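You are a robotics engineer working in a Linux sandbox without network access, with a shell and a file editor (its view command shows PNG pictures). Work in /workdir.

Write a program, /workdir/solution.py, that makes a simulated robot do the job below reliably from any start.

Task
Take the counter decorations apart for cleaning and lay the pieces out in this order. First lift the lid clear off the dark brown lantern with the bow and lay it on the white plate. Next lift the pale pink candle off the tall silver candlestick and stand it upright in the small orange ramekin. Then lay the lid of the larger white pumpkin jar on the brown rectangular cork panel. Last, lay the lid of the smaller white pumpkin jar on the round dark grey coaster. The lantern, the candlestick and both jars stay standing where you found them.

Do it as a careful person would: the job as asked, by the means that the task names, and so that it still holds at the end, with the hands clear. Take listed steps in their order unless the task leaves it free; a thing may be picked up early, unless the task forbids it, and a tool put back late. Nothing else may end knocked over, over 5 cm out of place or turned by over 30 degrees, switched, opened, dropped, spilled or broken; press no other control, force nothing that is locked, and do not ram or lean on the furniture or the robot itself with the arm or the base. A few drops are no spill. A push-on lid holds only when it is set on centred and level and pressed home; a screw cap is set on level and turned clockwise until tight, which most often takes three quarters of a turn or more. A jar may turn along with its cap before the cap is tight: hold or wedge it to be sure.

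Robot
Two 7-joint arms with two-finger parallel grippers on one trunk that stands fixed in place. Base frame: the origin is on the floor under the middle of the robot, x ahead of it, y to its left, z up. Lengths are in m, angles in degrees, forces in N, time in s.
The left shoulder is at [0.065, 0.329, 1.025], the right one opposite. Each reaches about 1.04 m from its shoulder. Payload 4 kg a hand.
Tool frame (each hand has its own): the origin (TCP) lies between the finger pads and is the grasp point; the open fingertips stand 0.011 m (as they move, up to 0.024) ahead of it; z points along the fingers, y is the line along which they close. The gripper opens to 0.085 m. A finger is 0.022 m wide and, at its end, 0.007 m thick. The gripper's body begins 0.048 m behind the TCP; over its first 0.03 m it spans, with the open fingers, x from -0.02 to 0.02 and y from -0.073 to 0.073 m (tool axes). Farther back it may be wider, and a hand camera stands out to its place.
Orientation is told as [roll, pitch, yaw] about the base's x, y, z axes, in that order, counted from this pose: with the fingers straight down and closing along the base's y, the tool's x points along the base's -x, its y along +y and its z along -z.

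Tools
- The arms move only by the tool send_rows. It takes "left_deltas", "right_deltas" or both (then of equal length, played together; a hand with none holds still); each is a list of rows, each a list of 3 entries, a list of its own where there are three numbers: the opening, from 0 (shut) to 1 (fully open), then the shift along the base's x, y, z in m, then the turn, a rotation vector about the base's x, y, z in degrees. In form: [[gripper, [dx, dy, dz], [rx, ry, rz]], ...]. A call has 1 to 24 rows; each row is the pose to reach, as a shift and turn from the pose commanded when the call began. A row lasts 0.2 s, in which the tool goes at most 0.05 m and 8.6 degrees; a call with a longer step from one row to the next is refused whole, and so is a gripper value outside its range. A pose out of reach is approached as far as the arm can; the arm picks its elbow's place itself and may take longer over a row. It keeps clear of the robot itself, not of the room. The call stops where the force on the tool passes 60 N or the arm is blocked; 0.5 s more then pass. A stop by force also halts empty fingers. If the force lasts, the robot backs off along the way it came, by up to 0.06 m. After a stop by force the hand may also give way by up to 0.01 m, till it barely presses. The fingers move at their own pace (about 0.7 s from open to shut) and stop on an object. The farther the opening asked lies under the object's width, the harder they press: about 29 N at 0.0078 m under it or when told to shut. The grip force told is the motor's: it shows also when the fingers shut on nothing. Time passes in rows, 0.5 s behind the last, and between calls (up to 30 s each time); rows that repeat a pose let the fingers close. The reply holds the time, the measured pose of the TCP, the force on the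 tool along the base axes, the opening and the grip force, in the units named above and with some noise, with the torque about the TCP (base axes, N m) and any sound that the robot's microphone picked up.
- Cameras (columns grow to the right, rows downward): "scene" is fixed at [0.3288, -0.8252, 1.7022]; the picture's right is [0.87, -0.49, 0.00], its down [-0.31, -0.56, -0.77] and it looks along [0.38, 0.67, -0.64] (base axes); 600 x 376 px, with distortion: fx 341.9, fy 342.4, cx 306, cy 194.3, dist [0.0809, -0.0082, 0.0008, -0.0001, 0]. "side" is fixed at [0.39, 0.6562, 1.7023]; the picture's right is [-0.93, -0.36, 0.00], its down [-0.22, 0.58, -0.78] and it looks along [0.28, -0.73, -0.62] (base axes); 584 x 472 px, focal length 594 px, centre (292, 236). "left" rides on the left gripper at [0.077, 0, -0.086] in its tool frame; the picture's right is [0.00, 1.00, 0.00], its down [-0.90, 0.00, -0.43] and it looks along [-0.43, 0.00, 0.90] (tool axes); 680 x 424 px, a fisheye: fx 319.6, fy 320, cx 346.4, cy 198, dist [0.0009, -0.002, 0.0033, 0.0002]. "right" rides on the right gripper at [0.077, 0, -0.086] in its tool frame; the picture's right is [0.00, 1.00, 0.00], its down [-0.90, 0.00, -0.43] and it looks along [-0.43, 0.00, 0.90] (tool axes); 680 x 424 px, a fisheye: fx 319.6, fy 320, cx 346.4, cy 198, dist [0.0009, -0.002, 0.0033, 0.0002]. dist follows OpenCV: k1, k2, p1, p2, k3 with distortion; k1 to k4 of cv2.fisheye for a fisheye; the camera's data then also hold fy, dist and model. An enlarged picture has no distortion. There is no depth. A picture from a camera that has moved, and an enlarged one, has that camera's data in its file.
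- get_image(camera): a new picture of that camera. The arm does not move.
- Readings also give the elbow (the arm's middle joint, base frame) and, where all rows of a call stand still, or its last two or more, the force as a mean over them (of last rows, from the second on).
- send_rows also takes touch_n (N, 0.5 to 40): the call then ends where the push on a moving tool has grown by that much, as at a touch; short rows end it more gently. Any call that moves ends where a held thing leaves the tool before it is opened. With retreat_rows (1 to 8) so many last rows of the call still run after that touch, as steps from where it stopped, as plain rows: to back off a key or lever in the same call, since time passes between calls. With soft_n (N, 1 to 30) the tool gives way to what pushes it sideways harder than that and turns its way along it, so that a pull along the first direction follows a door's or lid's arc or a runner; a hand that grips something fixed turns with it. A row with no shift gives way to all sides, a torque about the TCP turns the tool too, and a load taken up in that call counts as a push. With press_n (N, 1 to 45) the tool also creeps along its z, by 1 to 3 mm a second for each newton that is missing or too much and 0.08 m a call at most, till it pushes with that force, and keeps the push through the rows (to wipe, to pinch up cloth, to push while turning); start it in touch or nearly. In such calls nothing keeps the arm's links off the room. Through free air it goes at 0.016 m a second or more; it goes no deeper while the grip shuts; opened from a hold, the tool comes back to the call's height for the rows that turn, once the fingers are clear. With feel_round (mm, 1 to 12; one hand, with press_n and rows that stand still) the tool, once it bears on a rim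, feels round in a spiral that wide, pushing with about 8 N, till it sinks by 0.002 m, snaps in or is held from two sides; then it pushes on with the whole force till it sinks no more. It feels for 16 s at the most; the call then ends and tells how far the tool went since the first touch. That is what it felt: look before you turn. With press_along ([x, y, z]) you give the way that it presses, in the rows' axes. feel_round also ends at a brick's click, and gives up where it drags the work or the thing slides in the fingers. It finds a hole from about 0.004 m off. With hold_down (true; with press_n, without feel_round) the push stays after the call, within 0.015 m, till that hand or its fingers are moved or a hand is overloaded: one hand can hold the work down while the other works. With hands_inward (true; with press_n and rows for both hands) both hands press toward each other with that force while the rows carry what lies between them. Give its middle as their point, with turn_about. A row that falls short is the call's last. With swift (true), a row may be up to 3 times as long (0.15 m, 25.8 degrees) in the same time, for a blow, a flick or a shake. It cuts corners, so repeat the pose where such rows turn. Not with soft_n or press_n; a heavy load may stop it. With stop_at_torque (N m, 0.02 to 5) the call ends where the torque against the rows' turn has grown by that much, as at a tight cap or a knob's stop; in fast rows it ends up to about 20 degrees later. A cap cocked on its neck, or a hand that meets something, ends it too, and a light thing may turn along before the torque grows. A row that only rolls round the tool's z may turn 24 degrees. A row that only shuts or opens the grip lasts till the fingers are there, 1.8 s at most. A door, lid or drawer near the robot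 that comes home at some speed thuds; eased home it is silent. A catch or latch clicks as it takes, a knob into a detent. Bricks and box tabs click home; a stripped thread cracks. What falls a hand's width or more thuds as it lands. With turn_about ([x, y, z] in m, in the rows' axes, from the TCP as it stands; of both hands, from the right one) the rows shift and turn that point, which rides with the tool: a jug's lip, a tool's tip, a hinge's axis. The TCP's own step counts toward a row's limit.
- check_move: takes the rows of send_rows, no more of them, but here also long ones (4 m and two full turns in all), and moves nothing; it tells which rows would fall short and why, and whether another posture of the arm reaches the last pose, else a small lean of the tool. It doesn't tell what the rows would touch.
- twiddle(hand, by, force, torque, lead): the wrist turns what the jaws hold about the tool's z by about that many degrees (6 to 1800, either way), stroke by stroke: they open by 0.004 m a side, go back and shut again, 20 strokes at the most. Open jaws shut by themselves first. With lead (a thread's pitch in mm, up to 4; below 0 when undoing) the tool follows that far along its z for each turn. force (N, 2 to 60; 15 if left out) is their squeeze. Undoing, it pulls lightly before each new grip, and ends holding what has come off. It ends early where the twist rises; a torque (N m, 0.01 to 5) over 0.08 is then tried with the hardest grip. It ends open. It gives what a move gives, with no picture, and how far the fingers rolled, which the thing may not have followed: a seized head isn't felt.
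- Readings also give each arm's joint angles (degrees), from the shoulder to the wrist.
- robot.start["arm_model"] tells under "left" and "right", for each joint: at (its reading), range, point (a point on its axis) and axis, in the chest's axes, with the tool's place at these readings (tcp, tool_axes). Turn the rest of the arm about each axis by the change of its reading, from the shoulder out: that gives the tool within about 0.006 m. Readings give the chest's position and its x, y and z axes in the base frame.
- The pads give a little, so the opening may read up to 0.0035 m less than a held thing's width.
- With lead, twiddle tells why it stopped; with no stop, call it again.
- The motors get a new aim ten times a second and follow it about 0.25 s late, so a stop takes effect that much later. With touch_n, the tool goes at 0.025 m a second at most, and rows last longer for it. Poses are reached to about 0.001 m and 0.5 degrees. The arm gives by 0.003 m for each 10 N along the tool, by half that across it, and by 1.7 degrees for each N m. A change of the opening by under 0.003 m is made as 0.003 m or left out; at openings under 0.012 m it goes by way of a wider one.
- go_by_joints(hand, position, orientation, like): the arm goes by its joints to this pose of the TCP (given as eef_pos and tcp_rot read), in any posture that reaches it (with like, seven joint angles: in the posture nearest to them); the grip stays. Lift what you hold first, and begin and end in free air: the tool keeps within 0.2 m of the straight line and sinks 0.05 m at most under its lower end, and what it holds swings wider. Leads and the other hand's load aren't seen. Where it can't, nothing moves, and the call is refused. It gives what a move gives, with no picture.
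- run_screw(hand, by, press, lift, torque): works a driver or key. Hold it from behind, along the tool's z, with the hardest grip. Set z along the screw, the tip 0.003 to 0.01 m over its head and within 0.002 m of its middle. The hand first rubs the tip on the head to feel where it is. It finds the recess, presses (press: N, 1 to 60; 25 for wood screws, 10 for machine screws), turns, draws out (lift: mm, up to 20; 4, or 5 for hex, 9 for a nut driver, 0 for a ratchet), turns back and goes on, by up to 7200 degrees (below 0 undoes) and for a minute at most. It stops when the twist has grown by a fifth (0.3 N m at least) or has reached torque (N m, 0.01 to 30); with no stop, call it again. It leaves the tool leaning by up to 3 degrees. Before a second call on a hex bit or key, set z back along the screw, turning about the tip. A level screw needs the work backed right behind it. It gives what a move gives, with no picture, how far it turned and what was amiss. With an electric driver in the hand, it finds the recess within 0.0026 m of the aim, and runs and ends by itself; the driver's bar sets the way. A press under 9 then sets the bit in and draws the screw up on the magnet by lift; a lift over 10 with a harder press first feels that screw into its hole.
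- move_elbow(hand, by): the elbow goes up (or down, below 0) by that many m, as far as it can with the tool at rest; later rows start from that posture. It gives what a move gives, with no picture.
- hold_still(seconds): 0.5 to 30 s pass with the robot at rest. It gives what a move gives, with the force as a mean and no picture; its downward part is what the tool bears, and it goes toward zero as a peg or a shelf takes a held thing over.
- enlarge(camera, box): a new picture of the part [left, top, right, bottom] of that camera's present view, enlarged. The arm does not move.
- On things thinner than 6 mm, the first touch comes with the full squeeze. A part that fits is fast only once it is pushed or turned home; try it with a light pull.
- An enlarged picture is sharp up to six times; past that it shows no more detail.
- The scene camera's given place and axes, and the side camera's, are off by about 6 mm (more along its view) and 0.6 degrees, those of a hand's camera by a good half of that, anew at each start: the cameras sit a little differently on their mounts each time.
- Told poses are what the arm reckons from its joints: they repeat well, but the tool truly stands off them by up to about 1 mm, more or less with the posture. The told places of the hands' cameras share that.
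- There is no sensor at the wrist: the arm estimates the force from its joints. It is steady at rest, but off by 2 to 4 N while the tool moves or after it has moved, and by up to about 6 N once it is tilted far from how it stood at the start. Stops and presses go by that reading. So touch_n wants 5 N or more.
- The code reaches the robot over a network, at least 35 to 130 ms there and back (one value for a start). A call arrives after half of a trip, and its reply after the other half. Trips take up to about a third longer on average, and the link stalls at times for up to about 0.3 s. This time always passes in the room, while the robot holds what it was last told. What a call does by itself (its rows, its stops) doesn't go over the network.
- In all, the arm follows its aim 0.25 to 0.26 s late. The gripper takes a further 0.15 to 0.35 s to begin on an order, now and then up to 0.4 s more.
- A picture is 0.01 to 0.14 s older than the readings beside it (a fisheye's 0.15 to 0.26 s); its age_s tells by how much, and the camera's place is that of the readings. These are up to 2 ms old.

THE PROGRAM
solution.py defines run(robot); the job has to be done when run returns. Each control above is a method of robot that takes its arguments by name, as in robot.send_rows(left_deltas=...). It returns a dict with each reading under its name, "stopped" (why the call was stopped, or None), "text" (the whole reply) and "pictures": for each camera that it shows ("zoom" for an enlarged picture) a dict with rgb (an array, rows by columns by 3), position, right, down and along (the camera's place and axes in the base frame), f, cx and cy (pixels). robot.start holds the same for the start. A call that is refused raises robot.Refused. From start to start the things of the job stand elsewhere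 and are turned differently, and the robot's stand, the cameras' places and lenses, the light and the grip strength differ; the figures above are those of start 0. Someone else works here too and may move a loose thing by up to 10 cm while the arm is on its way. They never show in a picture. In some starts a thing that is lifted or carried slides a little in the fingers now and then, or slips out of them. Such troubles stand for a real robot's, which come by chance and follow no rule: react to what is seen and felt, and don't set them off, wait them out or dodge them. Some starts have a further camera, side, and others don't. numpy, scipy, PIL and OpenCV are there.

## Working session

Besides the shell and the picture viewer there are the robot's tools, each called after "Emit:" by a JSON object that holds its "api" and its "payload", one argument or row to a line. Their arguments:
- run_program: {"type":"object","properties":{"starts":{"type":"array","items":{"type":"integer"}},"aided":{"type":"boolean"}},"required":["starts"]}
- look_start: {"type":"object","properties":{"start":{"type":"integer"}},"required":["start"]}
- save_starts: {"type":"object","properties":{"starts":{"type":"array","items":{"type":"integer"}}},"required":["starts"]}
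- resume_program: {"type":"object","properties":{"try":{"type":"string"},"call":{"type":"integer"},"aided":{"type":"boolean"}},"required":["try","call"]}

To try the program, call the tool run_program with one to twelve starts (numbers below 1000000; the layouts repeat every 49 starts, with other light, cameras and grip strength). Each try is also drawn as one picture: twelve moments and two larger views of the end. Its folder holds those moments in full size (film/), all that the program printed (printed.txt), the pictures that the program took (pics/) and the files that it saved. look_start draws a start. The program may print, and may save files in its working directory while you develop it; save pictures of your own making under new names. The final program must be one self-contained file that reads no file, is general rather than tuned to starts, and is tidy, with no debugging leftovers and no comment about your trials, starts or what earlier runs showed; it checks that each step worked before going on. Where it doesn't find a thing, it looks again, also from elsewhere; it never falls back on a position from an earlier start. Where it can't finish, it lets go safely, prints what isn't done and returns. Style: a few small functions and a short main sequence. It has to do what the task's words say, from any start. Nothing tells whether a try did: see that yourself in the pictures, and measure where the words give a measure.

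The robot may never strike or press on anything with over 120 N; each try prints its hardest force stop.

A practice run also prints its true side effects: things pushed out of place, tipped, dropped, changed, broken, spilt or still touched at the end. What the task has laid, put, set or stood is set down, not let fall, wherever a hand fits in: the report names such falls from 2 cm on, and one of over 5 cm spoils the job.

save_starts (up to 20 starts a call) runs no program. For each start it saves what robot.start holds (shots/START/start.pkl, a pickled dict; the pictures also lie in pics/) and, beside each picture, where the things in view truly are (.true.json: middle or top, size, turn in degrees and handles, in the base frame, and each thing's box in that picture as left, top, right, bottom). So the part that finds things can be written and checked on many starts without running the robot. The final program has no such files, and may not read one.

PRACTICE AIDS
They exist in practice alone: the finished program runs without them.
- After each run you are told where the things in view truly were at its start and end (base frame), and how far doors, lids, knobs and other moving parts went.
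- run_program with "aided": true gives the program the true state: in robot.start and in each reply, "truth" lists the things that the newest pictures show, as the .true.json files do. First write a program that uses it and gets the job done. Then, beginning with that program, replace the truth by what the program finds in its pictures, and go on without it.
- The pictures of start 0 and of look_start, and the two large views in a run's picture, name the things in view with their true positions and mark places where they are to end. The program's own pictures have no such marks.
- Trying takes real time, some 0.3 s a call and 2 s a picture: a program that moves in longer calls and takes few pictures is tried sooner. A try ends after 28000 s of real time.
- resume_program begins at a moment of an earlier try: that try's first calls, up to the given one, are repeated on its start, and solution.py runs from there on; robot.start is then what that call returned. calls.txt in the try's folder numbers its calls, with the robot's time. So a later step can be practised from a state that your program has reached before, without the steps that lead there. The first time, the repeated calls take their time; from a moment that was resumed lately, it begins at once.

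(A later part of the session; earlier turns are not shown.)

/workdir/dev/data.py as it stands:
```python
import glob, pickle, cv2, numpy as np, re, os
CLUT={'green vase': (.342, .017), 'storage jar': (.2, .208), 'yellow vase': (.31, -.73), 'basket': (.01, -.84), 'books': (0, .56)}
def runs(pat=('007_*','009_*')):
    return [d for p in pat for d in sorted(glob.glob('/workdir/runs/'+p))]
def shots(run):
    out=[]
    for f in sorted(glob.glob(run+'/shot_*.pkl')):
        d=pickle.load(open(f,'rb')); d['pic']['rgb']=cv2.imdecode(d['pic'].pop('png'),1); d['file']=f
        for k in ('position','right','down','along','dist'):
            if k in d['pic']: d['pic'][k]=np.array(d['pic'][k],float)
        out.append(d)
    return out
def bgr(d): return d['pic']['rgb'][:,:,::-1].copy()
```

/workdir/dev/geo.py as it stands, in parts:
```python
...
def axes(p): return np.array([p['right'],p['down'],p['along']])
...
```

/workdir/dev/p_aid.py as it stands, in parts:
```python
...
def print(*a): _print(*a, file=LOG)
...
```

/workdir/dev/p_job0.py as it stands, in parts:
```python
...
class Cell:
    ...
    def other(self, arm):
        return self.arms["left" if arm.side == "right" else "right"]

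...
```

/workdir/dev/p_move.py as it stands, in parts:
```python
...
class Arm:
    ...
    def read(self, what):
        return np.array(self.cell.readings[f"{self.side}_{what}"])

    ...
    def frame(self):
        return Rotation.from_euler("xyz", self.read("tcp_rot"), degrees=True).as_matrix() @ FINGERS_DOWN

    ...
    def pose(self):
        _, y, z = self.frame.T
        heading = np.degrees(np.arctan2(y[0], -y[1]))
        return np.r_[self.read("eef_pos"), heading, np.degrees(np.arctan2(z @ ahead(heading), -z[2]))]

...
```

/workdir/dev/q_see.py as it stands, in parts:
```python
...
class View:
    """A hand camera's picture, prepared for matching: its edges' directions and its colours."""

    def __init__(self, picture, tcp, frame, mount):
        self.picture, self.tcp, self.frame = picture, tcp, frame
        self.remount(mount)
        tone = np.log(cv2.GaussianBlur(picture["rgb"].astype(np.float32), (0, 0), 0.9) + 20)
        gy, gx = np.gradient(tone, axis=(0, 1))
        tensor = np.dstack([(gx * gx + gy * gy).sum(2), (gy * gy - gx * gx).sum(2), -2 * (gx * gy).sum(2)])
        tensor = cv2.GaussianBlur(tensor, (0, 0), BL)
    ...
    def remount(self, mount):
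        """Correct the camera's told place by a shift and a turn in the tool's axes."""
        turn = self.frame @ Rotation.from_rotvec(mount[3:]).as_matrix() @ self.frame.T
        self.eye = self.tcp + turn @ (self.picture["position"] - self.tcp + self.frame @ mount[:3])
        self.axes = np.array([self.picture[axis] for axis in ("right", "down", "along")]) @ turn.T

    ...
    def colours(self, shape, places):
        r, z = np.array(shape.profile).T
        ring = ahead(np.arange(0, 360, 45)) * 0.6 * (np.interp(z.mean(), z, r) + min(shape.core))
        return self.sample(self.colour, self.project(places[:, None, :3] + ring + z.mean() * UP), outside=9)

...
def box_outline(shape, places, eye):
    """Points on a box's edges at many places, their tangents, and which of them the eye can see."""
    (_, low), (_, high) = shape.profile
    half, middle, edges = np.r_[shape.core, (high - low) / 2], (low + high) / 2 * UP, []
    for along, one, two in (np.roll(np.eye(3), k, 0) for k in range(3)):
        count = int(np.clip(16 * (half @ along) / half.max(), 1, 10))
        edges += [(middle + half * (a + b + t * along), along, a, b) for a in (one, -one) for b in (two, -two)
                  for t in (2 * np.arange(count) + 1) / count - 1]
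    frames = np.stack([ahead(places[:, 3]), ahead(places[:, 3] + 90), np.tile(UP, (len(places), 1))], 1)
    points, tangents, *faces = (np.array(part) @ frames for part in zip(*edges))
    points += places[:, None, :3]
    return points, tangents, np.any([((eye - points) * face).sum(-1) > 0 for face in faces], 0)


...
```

```bash
cd /workdir/dev; cat p_head.py | sed -n 10,39p; cat > r_head.py <<'E'
"""Take the counter decorations apart and lay the pieces out for cleaning.

The hand cameras survey the counter. For each piece one hand then grips and carries it,
while the other hand's camera watches the place it is to go to. After any trouble the
hands withdraw, survey the counter afresh and go on from what they see.

Lengths are in m, angles in degrees, both in the base frame. A thing's place is
(x, y, z, heading) of the middle of its foot. A hand's pose is (x, y, z, heading, tilt):
the fingers lean from straight down by tilt toward heading, with the camera on top.
"""
from collections import namedtuple

import cv2
import numpy as np
from scipy.optimize import least_squares
from scipy.spatial.distance import cdist
from scipy.spatial.transform import Rotation

UP = np.array([0.0, 0.0, 1.0])
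RANDOM = np.random.default_rng(0)

# A shape is a rectangle with the half sides core, swollen by a profile of (radius, height).
# colour: log brightness, red less green and green less blue, against the white counter.
# least: the fit from which it counts as seen. seat: the height at which a piece rests on it.
# rims: the profile's corners that show as edges. ribs: how many grooves run up its side.
Shape = namedtuple("Shape", "core profile colour least seat rims ribs", defaults=(None, 0, None, (), 0))
ROUND, WHITE = (0, 0), (0.03, 0.01, 0.01)
COUNTER_TOP = Shape((0.305, 0.7), [(0, -0.03), (0, 0)], WHITE, 0.1)
COUNTER, CABINET_UNDERSIDE, CABINET_DEPTH = 0.915, 1.366, 0.335
THINGS = {
    "cork panel": Shape((0.119, 0.059), [(0, 0), (0, 0.013)], (-0.53, 0.29, 0.35), 0.35, 0.015),
    "plate": Shape(ROUND, [(0.06, 0), (0.1, 0.02)], WHITE, 0.35, 0.012, (1,)),
    "coaster": Shape(ROUND, [(0.046, 0), (0.048, 0.005)], (-0.87, 0.04, -0.02), 0.4, 0.007, (0, 1)),
    "large jar": Shape(ROUND, [(0.065, 0), (0.099, 0.04), (0.112, 0.09), (0.106, 0.125), (0.094, 0.159), (0.067, 0.185)],
                       WHITE, 0.25, 0.185, (), 14),
    "small jar": Shape(ROUND, [(0.059, 0), (0.085, 0.035), (0.095, 0.078), (0.094, 0.112), (0.078, 0.141), (0.06, 0.165)],
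                       WHITE, 0.25, 0.165, (), 14),
    "basket": Shape((0.082, 0.123), [(0, 0), (0, 0.184)], (-1.08, 0.45, 0.2), 0.2),
    "lantern": Shape((0.058, 0.058), [(0, 0), (0, 0.217)], (-1.08, 0.34, 0.2), 0.2, 0.217),
    "green vase": Shape(ROUND, [(0.048, 0), (0.059, 0.03), (0.059, 0.18), (0.048, 0.21), (0.046, 0.225)],
                        (-0.59, -0.13, 0.11), 0.25, None, (0, 4)),
    "yellow vase": Shape(ROUND, [(0.038, 0), (0.055, 0.06), (0.055, 0.15), (0.034, 0.2), (0.035, 0.223)],
                         (-0.45, 0.1, 0.71), 0.25, None, (0, 4)),
    "storage jar": Shape(ROUND, [(0.045, 0), (0.048, 0.14), (0.043, 0.168)], (-1.01, 0.3, 0.14), 0.25, None, (0, 2)),
    "candlestick": Shape(ROUND, [(0.062, 0), (0.021, 0.04), (0.021, 0.3)], (-0.43, 0.02, 0.05), 0.15, 0.3, (0,)),
    "ramekin": Shape(ROUND, [(0.038, 0), (0.042, 0.046)], (-0.9, 0.6, 0.2), 0.25, 0.004, (0, 1)),
    "lantern lid": Shape((0.059, 0.059), [(0, 0), (0, 0.014)], (-1.22, 0.28, 0.05), 0.25),
    "candle": Shape(ROUND, [(0.019, 0), (0.013, 0.05), (0.0075, 0.1)], (-0.13, 0.06, 0.05), 0.25, None, (2,)),
    "large lid": Shape(ROUND, [(0.066, 0), (0.063, 0.014), (0.013, 0.039)], WHITE, 0.22, None, (0, 1), 14),
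    "small lid": Shape(ROUND, [(0.056, 0), (0.054, 0.013), (0.014, 0.04)], WHITE, 0.22, None, (0, 1), 14),
}
# What stands out from a thing, and how far along the thing's heading; only for keeping clear.
STEM = Shape(ROUND, [(0.012, 0.03), (0.012, 0.06)])
FITTINGS = {
    "lantern": (Shape((0.008, 0.075), [(0, 0.1), (0, 0.285)]), -0.068),
    "lantern lid": (Shape(ROUND, [(0.05, 0.012), (0.02, 0.045)]), 0),
    "basket": (Shape((0.03, 0.07), [(0, 0.18), (0, 0.235)]), 0),
    "large lid": (STEM, 0),
    "small lid": (STEM, 0),
}


class Trouble(Exception):
    """Something did not go as it should."""


# ---------------------------------------------------------------- geometry

def ahead(heading):
    angle = np.radians(heading)
    return np.stack([np.cos(angle), np.sin(angle), 0 * angle], -1)


def place_axes(place):
    """Rows: forward, left and up of one place or of many."""
    forward = ahead(place[..., 3])
    return np.stack([forward, np.cross(UP, forward), UP + 0 * forward], -2)


def tool_axes(pose):
    """Columns: the tool's x, y and z at one pose or at many."""
    forward, tilt = ahead(pose[..., 3]), np.radians(pose[..., 4:5])
    x, z = forward * np.cos(tilt) + UP * np.sin(tilt), forward * np.sin(tilt) - UP * np.cos(tilt)
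    return np.stack([x, np.cross(z, x), z], -1)


def shifted(pose, shift):
    return np.concatenate([pose[..., :3] + shift, pose[..., 3:]], -1)


def apart(one, other):
    return np.linalg.norm(one[:2] - other[:2])


def grid(middle, reach, spacing):
    """Places on the counter round a point."""
    x, y = np.meshgrid(*(np.linspace(-r, r, 2 * int(r / spacing) + 3) for r in np.broadcast_to(reach, 2)))
    return np.c_[x.ravel(), y.ravel(), np.zeros((x.size, 2))] + (*middle[:2], COUNTER, 0)


def polyline(corners, steps=4):
    """Evenly spaced points along straight legs; corners is (..., corner, coordinate)."""
    count = corners.shape[-2]
    at = np.linspace(0, count - 1, (count - 1) * steps + 1)
    return np.maximum(1 - np.abs(at[:, None] - np.arange(count)), 0) @ corners


def arc(start, goal, bends, count):
    """Poses along cubic curves from start to goal whose two inner control points are bent aside."""
    t = np.linspace(0, 1, count + 1)[:, None]
    return start + t * (goal - start) + np.hstack([3 * t * (1 - t) ** 2, 3 * t * t * (1 - t)]) @ bends


def outside(*excesses):
    """Signed distance from a block, given how far points lie beyond each of its faces."""
    excesses = np.stack(np.broadcast_arrays(*excesses))
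    return np.linalg.norm(np.maximum(excesses, 0), axis=0) + np.minimum(excesses.max(0), 0)


def core_distance(points, shape, place):
    return outside(*(np.abs((points - place[:3]) @ place_axes(place)[:2].T) - shape.core).T)


def solid_distance(points, shape, place):
    """Distance of points from a thing, taken as a stack of slabs."""
    (r, z), height = np.array(shape.profile).T, points[:, 2:] - place[2]
    return outside(core_distance(points, shape, place)[:, None] - np.maximum(r[1:], r[:-1]),
                   np.maximum(z[:-1] - height, height - z[1:])).min(1)


def narrow(cost, samples, spread, low=-np.inf, high=np.inf, count=160, rounds=5):
    """The cheapest point of a random search that closes in on the best of the samples."""
    for k in range(rounds):
        best = samples[np.argsort(cost(samples))[:count // 16]]
        near = RANDOM.normal(best[RANDOM.integers(len(best), size=count)], np.multiply(spread, 0.6 ** k))
        samples = np.vstack([best, np.clip(near, low, high)])
    return best[0]


def minimise(cost, low, high, count=160, rounds=5):
    """The same within a box, whose middle is among the first samples."""
    low, high = np.array(low, float), np.array(high, float)
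    samples = np.vstack([(low + high) / 2, RANDOM.uniform(low, high, (2 * count, len(low)))])
    return narrow(cost, samples, 0.14 * (high - low), low, high, count, rounds)


E
cat > r_see.py <<'E'
# ---------------------------------------------------------------- seeing
# Things are found by laying their outlines over the pictures at many places.

CAMERA_IN_HAND = np.array([0.077, 0.0, -0.086])
PAD, PAD_OFFSET = Shape((0.0118, 0.00275), [(0, -0.0265), (0, 0.011)]), 0.0462


def box_outline(shape, places, eye):
    """Points on a box's edges at many places, their tangents, and which of them the eye can see."""
    (_, low), (_, high) = shape.profile
    half, middle, edges = np.r_[shape.core, (high - low) / 2], (low + high) / 2 * UP, []
    for along, one, two in (np.roll(np.eye(3), k, 0) for k in range(3)):
        count = int(np.clip(16 * (half @ along) / half.max(), 1, 10))
        edges += [(middle + half * (a + b + t * along), along, a, b) for a in (one, -one) for b in (two, -two)
                  for t in (2 * np.arange(count) + 1) / count - 1]
    points, tangents, *faces = (np.array(part) @ place_axes(places) for part in zip(*edges))
    points += places[:, None, :3]
    return points, tangents, np.any([((eye - points) * face).sum(-1) > 0 for face in faces], 0)


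def round_outline(shape, places, eye):
    """The same for a turned shape: its two sides, its ribs and its rims."""
    r, z = np.array(shape.profile).T
    x, y, above = (eye - places[:, :3]).T[..., None]
    bearing, slopes = np.degrees(np.arctan2(y, x)), np.diff(r) / np.diff(z)
    horizon = np.degrees(np.arccos(np.clip((r[1:] + slopes * (above - z[1:])) / np.hypot(x, y), -1, 1)))
    length, spacing = np.r_[0, np.cumsum(np.hypot(np.diff(r), np.diff(z)))], max(z[-1], 2 * r.max()) / 12
    stations = np.arange(min(spacing, length[-1]) / 2, length[-1], spacing)
    band, parts = np.searchsorted(length, stations) - 1, []
    radius, height = (np.interp(stations, length, column)[:, None] for column in (r, z))
    lines = [(ahead(bearing + side * horizon[:, band]), horizon[:, band] % 180 > 0) for side in (-1, 1)]
    for rib in np.linspace(0, 360, shape.ribs, endpoint=False):
        angle = places[:, 3:] + rib + 0 * stations
        lines.append((0.93 * ahead(angle), np.abs((angle - bearing + 180) % 360 - 180) < horizon[:, band] - 6))
    for out, shown in lines:
        parts.append((out * radius + height * UP, out * slopes[band, None] + UP, shown))
    for k in shape.rims:
        angle = np.linspace(-180, 180, int(2 * np.pi * r[k] / spacing) + 4, endpoint=False)
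        limit = 180 + 0 * bearing if k == len(z) - 1 else horizon[:, max(k - 1, 0):k + 1].max(1, keepdims=True)
        out = ahead(bearing + angle)
        parts.append((out * r[k] + z[k] * UP, np.cross(UP, out), np.abs(angle) <= limit))
    points, tangents, shown = (np.concatenate(part, 1) for part in zip(*parts))
    return points + places[:, None, :3], tangents, shown


class View:
    """A hand camera's picture, prepared for matching: its edges' directions and its colours."""

    def __init__(self, picture, tcp, frame, mount):
        self.picture, self.tcp, self.frame = picture, tcp, frame
        self.remount(mount)
        tone = np.log(cv2.GaussianBlur(picture["rgb"].astype(np.float32), (0, 0), 0.9) + 20)
        gy, gx = np.gradient(tone, axis=(0, 1))
        tensor = np.dstack([(gx * gx + gy * gy).sum(2), (gy * gy - gx * gx).sum(2), -2 * (gx * gy).sum(2)])
        tensor = cv2.GaussianBlur(tensor, (0, 0), 0.8)
        self.sharp = tensor[..., 1:] / (0.5 * tensor + cv2.GaussianBlur(tensor, (0, 0), 4) + 1e-4)[..., :1]
        self.soft = 1.5 * cv2.GaussianBlur(self.sharp, (0, 0), 2)
        counter = self.sample(tone, self.project(grid((0.8, self.eye[1]), (0.3, 0.5), 0.02)[None, :, :3]))[0]
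        light = counter.mean(1)
        white = np.median(counter[light >= np.median(light[light > 0])], axis=0)
        self.colour = ((tone - white) @ [[1 / 3, 1, 0], [1 / 3, -1, 1], [1 / 3, 0, -1]]).astype(np.float32)

    def remount(self, mount):
        """Correct the camera's told place by a shift and a turn in the tool's axes."""
        turn = self.frame @ Rotation.from_rotvec(mount[3:]).as_matrix() @ self.frame.T
        self.eye = self.tcp + turn @ (self.picture["position"] - self.tcp + self.frame @ mount[:3])
        self.axes = np.array([self.picture[axis] for axis in ("right", "down", "along")]) @ turn.T

    def project(self, points):
        x, y, z = np.moveaxis((points - self.eye) @ self.axes.T, -1, 0)
        r, lens = np.hypot(x, y) + 1e-9, self.picture
        angle = np.arctan2(r, z)
        gain = angle * np.polyval([*lens["dist"][::-1], 1], angle * angle) / r
        return np.stack([lens["cx"] + lens["f"] * gain * x, lens["cy"] + lens["fy"] * gain * y], -1)

    @staticmethod
    def sample(image, pixels, beyond=0):
        return cv2.remap(image, pixels.astype(np.float32), None, cv2.INTER_LINEAR, borderValue=(beyond,) * 3)

    def edge_fit(self, points, tangents, soft):
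        """How well the picture's edges run along the tangents: 0 by chance, about 1 at best."""
        pixels = self.project(points)
        u, v = np.moveaxis(self.project(points + 0.002 * tangents) - pixels, -1, 0)
        a, b = np.moveaxis(self.sample(self.soft if soft else self.sharp, pixels), -1, 0)
        return (a * (u * u - v * v) + b * 2 * u * v) / (u * u + v * v + 1e-9)

    def colour_fit(self, points, colour):
        off = (self.sample(self.colour, self.project(points), beyond=9) - colour) / (0.4, 0.13, 0.13)
        return np.exp(-0.5 * (off ** 2).sum(-1))

    def fit(self, shape, places, soft=False, bonus=0):
        """For each place, how much of a shape's outline shows, with the shape's colour inside it."""
        points, tangents, shown = (box_outline if any(shape.core) else round_outline)(shape, places, self.eye)
        inside = 0.7 * points + 0.3 * points.mean(1, keepdims=True)
        fits = (self.edge_fit(points, tangents, soft) + bonus) * (0.2 + 0.8 * self.colour_fit(inside, shape.colour))
        return (fits * shown).sum(1) / (shown.sum(1) + 1e-9)


def fit(views, shape, places, soft=False, bonus=0):
    """The mean fit in the better of the views, since the thing may be hidden in some."""
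    fits = np.sort([view.fit(shape, places, soft, bonus) for view in views], 0)
    return fits[len(views) // 2 if len(views) > 2 else 0:].mean(0)


def locate(views, shape, places, spacing):
    """The place at or near one of the given ones where a shape fits best, and its fit."""
    period = 360 / shape.ribs if shape.ribs else 0 if not any(shape.core) else 180 / (1 + (shape.core[0] == shape.core[1]))
    if period:
        places = places[np.argsort(-fit(views, shape, places, True, bonus=0.5))[:300]]
        places = np.vstack([places + (0, 0, 0, heading) for heading in np.arange(-period / 2, period / 2, 7)])
    spread = np.array([spacing, spacing, 0, 7 * bool(period)]) / 2
    rough = narrow(lambda at: -fit(views, shape, at, True), places, spread, rounds=3)
    place = minimise(lambda at: -fit(views, shape, at), rough - spread, rough + spread, count=64)
    return place, fit(views, shape, place[None])[0]


def camera_shift(views):
    """How far a camera sits off its told place, as seen from the pads of the open fingers."""
    def cost(shifts, soft):
        total = 0
        for y in (-PAD_OFFSET, PAD_OFFSET):
            points, tangents, shown = box_outline(PAD, np.c_[(0, y, 0) - shifts, 0 * shifts[:, 0]], CAMERA_IN_HAND)
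            for view in views:
                total -= (view.edge_fit(view.tcp + points @ view.frame.T, tangents @ view.frame.T, soft) * shown).mean(1)
        return total
    rough = minimise(lambda shifts: cost(shifts, True), [-0.01] * 3, [0.01] * 3, count=800)
    return minimise(lambda shifts: cost(shifts, False), rough - 0.002, rough + 0.002)


def camera_turn(views, shift, landmarks):
    """The small turn of a camera that makes its views agree on where the landmarks lie."""
    sightings = []
    for k, (shape, place) in enumerate(landmarks):
        for view in views:
            seen, quality = locate([view], shape, grid(place, 0.015, 0.006), 0.006)
            if quality > shape.least:
                sightings.append((view, k, view.project(seen[:3])))

    def errors(guess):
        for view in views:
            view.remount(np.r_[shift, guess[:3]])
        spots = guess[3:].reshape(-1, 2)
        return np.concatenate([40 * guess[:3]] + [view.project(np.r_[spots[k], COUNTER]) - at for view, k, at in sightings])
    guess = np.concatenate([np.zeros(3)] + [place[:2] for _, place in landmarks])
    return least_squares(errors, guess, loss="soft_l1", f_scale=0.5).x[:3]


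E
cat > u1.py <<'E'
import sys,time; sys.path.insert(0,'/workdir/dev')
from data import *; from mont import mont
np.set_printoptions(precision=3,suppress=True,linewidth=180)
for f in ('r_head.py','r_see.py'): exec(open('/workdir/dev/'+f).read())
FINGERS_DOWN=np.diag([-1.,1,-1])
def mkview(s,mount=np.zeros(6)):
    c=s['cam']; return View(s['pic'],np.array(s['read'][c+'_eef_pos']),Rotation.from_euler('xyz',s['read'][c+'_tcp_rot'],degrees=True).as_matrix()@FINGERS_DOWN,mount)
def allplaces(s,first):
    T={k:v[:4].copy() for k,v in s['true'].items()}; L=first['true']['lantern lid'][:2]
    for n,o in dict(CLUT,**{'large jar':(.26,-.33),'small jar':(.23,-.545),'lantern':(0,0),'candlestick':(0,.17),'green vase':(.35,.03),'storage jar':(.19,.205)}).items(): T[n]=np.r_[L+o,COUNTER,0]
    return T
def dataset(pat=('021_*','022_*')):
    for r in runs(pat):
        S=[s for s in shots(r) if s['cam']!='scene']
        yield r,[(s,allplaces(s,S[0])) for s in S]
E
cat > u2.py <<'E'
exec(open('u1.py').read())
C={n:[] for n in THINGS}; E=[]
for r,D in dataset():
    V=[mkview(s) for s,T in D]; T=D[-1][1]
    for W in (V[:3],V[3:]):
        sh=camera_shift(W)
        for v in W: v.remount(np.r_[sh,0,0,0])
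        t=camera_turn(W,sh,[(THINGS[n],T[n]) for n in ('cork panel','plate','coaster')])
        for v in W: v.remount(np.r_[sh,t])
    for n,shape in THINGS.items():
        P=grid(T[n],.015,.006); P[:,2]=T[n][2]; p,q=locate(V,shape,P,.006); E.append((n,q,*(p-T[n])[:2]*1e3))
        f=[v.fit(shape,p[None])[0] for v in V]
        for k in np.argsort(f)[-2:]:
            v=V[k]; pts,tg,sh=(box_outline if any(shape.core) else round_outline)(shape,p[None],v.eye)
            c=v.sample(v.colour,v.project(.7*pts+.3*pts.mean(1,keepdims=True)),9)[sh]; C[n].append(c[c[:,0]<5])
for n in THINGS:
    c=np.vstack(C[n]); a=np.array([e[1:] for e in E if e[0]==n])
    print('%-12s'%n,'fit %.2f min %.2f'%(a[:,0].mean(),a[:,0].min()),'err',a[:,1:].mean(0).round(1),a[:,1:].std(0).round(1),np.abs(a[:,1:]).max().round(1),'col',np.median(c,0).round(2),((np.percentile(c,84,0)-np.percentile(c,16,0))/2).round(2),THINGS[n].colour)
E
time python3 u2.py
```

```text
CABINET_FROM_EDGE, CABINET_UNDERSIDE, WALL_FROM_EDGE = 0.275, 1.366, 0.59

Shape = namedtuple("Shape", "core profile")
SHAPES = {
    "lantern": Shape((0.06, 0.06), [(0, 0), (0, 0.217)]),
    "bow": Shape((0.008, 0.075), [(0, 0.1), (0, 0.285)]),
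    "lantern lid": Shape((0.06, 0.06), [(0, 0), (0, 0.012)]),
    "knob": Shape((0, 0), [(0.05, 0.012), (0.035, 0.026), (0.022, 0.038), (0.02, 0.045)]),
    "candlestick": Shape((0, 0), [(0.062, 0), (0.021, 0.04), (0.021, 0.3)]),
    "candle": Shape((0, 0), [(0.018, 0), (0.013, 0.047), (0.0075, 0.094)]),
    "large jar": Shape((0, 0), [(0.065, 0), (0.1, 0.04), (0.113, 0.09), (0.106, 0.125), (0.09, 0.155), (0.065, 0.185)]),
    "small jar": Shape((0, 0), [(0.055, 0), (0.085, 0.035), (0.096, 0.08), (0.09, 0.112), (0.076, 0.139), (0.055, 0.165)]),
    "large lid": Shape((0, 0), [(0.066, 0), (0.066, 0.014), (0.0112, 0.033), (0.0112, 0.06)]),
    "small lid": Shape((0, 0), [(0.057, 0), (0.057, 0.014), (0.0112, 0.033), (0.0112, 0.06)]),
    "plate": Shape((0, 0), [(0.1, 0), (0.1, 0.02)]),
    "ramekin": Shape((0, 0), [(0.038, 0), (0.044, 0.045)]),
    "cork panel": Shape((0.12, 0.06), [(0, 0), (0, 0.015)]),
    "coaster": Shape((0, 0), [(0.048, 0), (0.048, 0.007)]),
    "green vase": Shape((0, 0), [(0.048, 0), (0.059, 0.03), (0.059, 0.18), (0.048, 0.21), (0.048, 0.235)]),
    "yellow vase": Shape((0, 0), [(0.04, 0), (0.058, 0.06), (0.058, 0.15), (0.036, 0.2), (0.038, 0.221)]),
    "storage jar": Shape((0, 0), [(0.049, 0), (0.049, 0.14), (0.044, 0.165)]),
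    "basket": Shape((0.075, 0.115), [(0.01, 0), (0.015, 0.18)]),
    "books": Shape((0.14, 0.25), [(0, 0), (0, 0.085)]),
}


class Trouble(Exception):
    """A step did not go as it should."""


cork panel   fit 0.85 min 0.75 err [-1.1  1.7] [2.6 3.2] 7.8 col [-0.57  0.29  0.34] [0.05 0.01 0.02] (-0.53, 0.29, 0.35)
plate        fit 0.86 min 0.73 err [1.  0.4] [0.7 0.4] 2.0 col [ 0.03 -0.01  0.  ] [0.03 0.01 0.01] (0.03, 0.01, 0.01)
coaster      fit 1.14 min 1.00 err [ 0.6 -0.2] [1.5 0.8] 3.9 col [-0.9   0.04 -0.03] [0.05 0.01 0.02] (-0.87, 0.04, -0.02)
large jar    fit 0.59 min 0.58 err [-0.  -0.9] [1.6 1. ] 3.7 col [-0.01  0.01  0.03] [0.1  0.02 0.03] (0.03, 0.01, 0.01)
small jar    fit 0.62 min 0.58 err [-0.9 -0.6] [1.7 0.6] 3.5 col [ 0.02 -0.    0.03] [0.08 0.02 0.03] (0.03, 0.01, 0.01)
basket       fit 0.46 min 0.43 err [-2.1 -2.9] [2.8 4.6] 11.2 col [-0.98  0.44  0.21] [0.22 0.03 0.07] (-1.08, 0.45, 0.2)
lantern      fit 0.37 min 0.34 err [0.9 3.3] [1.6 0.9] 4.9 col [-1.09  0.32  0.13] [0.24 0.12 0.07] (-1.08, 0.34, 0.2)
green vase   fit 0.70 min 0.67 err [-0.1 -0.4] [2.  1.7] 4.7 col [-0.64 -0.12  0.08] [0.1  0.04 0.03] (-0.59, -0.13, 0.11)
yellow vase  fit 0.50 min 0.47 err [ 1.6 -0.9] [2.1 0.6] 6.8 col [-0.51  0.12  0.73] [0.13 0.02 0.11] (-0.45, 0.1, 0.71)
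storage jar  fit 0.37 min 0.24 err [-4.4  0.7] [5.7 2.1] 15.9 col [-0.86  0.25  0.15] [0.39 0.14 0.1 ] (-1.01, 0.3, 0.14)
candlestick  fit 0.26 min 0.23 err [-2.9  1.4] [3.9 2. ] 11.5 col [-0.35  0.01  0.05] [0.44 0.09 0.09] (-0.43, 0.02, 0.05)
ramekin      fit 0.32 min 0.13 err [-2.   1.4] [5.8 2.3] 16.4 col [-0.85  0.49  0.3 ] [0.24 0.12 0.13] (-0.9, 0.6, 0.2)
lantern lid  fit 0.24 min 0.22 err [-2.5  2.8] [3.  1.1] 7.6 col [-1.18  0.19  0.03] [0.28 0.09 0.07] (-1.22, 0.28, 0.05)
candle       fit 0.53 min 0.47 err [-0.8  1.1] [2.1 2.3] 5.2 col [-0.15  0.06  0.05] [0.07 0.05 0.04] (-0.13, 0.06, 0.05)
large lid    fit 0.28 min 0.26 err [ 2.7 -0.6] [2.2 2.5] 8.0 col [ 0.12  0.01 -0.05] [0.06 0.01 0.03] (0.03, 0.01, 0.01)
small lid    fit 0.21 min 0.19 err [ 4.8 -0.9] [2.8 1. ] 11.7 col [ 0.11  0.01 -0.02] [0.07 0.01 0.04] (0.03, 0.01, 0.01)
real	0m41.215s
user	0m38.880s
sys	0m0.508s
```

```bash
cd /workdir/dev; python3 - <<'E'
s=open('r_see.py').read()
old=s[s.index("    spread = np.array([spacing"):s.index("def camera_shift")]
new='''    spread = np.array([spacing, spacing, 0, 7 * bool(period)])
    rough = narrow(lambda at: -fit(views, shape, at, True), places, spread / 2, rounds=3)
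    place = minimise(lambda at: -sum(view.fit(shape, at) for view in views), rough - 1.5 * spread, rough + 1.5 * spread)
    return place, fit(views, shape, place[None])[0]


'''
open('r_see.py','w').write(s.replace(old,new))
h=open('r_head.py').read()
for a,b in (("(-0.53, 0.29, 0.35)","(-0.57, 0.29, 0.34)"),("(-1.08, 0.45, 0.2)","(-1.0, 0.44, 0.2)"),("(-1.08, 0.34, 0.2)","(-1.1, 0.32, 0.13)"),("(-0.59, -0.13, 0.11)","(-0.63, -0.12, 0.09)"),("(-0.45, 0.1, 0.71)","(-0.5, 0.12, 0.72)"),("(-1.01, 0.3, 0.14)","(-0.95, 0.28, 0.15)"),("(-0.9, 0.6, 0.2)","(-0.85, 0.52, 0.28)"),("(-0.43, 0.02, 0.05)","(-0.35, 0.01, 0.05)"),("(-1.22, 0.28, 0.05)","(-1.2, 0.25, 0.05)")): h=h.replace(a,b)
open('r_head.py','w').write(h)
E
time python3 u2.py
```

```text
cork panel   fit 0.85 min 0.75 err [-1.1  0.9] [1.8 0.8] 3.3 col [-0.58  0.29  0.34] [0.05 0.01 0.02] (-0.57, 0.29, 0.34)
plate        fit 0.85 min 0.72 err [-0.1  0.8] [1.  0.8] 2.1 col [ 0.04 -0.01  0.  ] [0.03 0.01 0.01] (0.03, 0.01, 0.01)
coaster      fit 1.11 min 0.98 err [-0.   0.3] [1.  0.8] 2.1 col [-0.89  0.04 -0.03] [0.04 0.01 0.03] (-0.87, 0.04, -0.02)
large jar    fit 0.58 min 0.56 err [-0.4 -1.1] [2.9 0.9] 6.8 col [-0.01  0.01  0.04] [0.1  0.02 0.03] (0.03, 0.01, 0.01)
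small jar    fit 0.60 min 0.54 err [-2. -1.] [2.8 0.6] 8.9 col [ 0.02 -0.    0.03] [0.08 0.02 0.03] (0.03, 0.01, 0.01)
basket       fit 0.44 min 0.39 err [-0.6 -1.7] [2.5 0.8] 7.2 col [-0.98  0.44  0.21] [0.22 0.03 0.08] (-1.0, 0.44, 0.2)
lantern      fit 0.35 min 0.33 err [0.2 1.2] [1.2 0.8] 2.7 col [-1.08  0.31  0.13] [0.24 0.12 0.07] (-1.1, 0.32, 0.13)
green vase   fit 0.70 min 0.66 err [-1.4 -0. ] [1.7 1.6] 3.7 col [-0.64 -0.12  0.07] [0.1  0.04 0.04] (-0.63, -0.12, 0.09)
yellow vase  fit 0.51 min 0.49 err [ 0.6 -0.5] [2.3 0.5] 5.7 col [-0.51  0.12  0.73] [0.14 0.02 0.12] (-0.5, 0.12, 0.72)
storage jar  fit 0.37 min 0.19 err [-2.   0.3] [4.7 2.2] 13.2 col [-0.86  0.27  0.15] [0.39 0.14 0.1 ] (-0.95, 0.28, 0.15)
candlestick  fit 0.25 min 0.22 err [-1.9  1.3] [4.4 1.8] 13.3 col [-0.36  0.02  0.04] [0.43 0.09 0.09] (-0.35, 0.01, 0.05)
ramekin      fit 0.46 min 0.15 err [-2.7  1.2] [6.5 1.8] 20.3 col [-0.84  0.49  0.3 ] [0.21 0.11 0.12] (-0.85, 0.52, 0.28)
lantern lid  fit 0.25 min 0.23 err [-2.5  2.2] [3.  0.7] 6.9 col [-1.21  0.19  0.03] [0.28 0.09 0.07] (-1.2, 0.25, 0.05)
candle       fit 0.52 min 0.49 err [-0.2  1. ] [0.4 1.3] 3.9 col [-0.15  0.06  0.05] [0.07 0.04 0.04] (-0.13, 0.06, 0.05)
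large lid    fit 0.29 min 0.25 err [1.9 0.8] [1.8 1. ] 6.2 col [ 0.11  0.01 -0.04] [0.06 0.01 0.03] (0.03, 0.01, 0.01)
small lid    fit 0.21 min 0.19 err [ 3.2 -0.6] [1.5 2.3] 6.6 col [ 0.13  0.01 -0.02] [0.07 0.01 0.04] (0.03, 0.01, 0.01)
real	0m51.760s
user	0m50.589s
sys	0m0.371s
```

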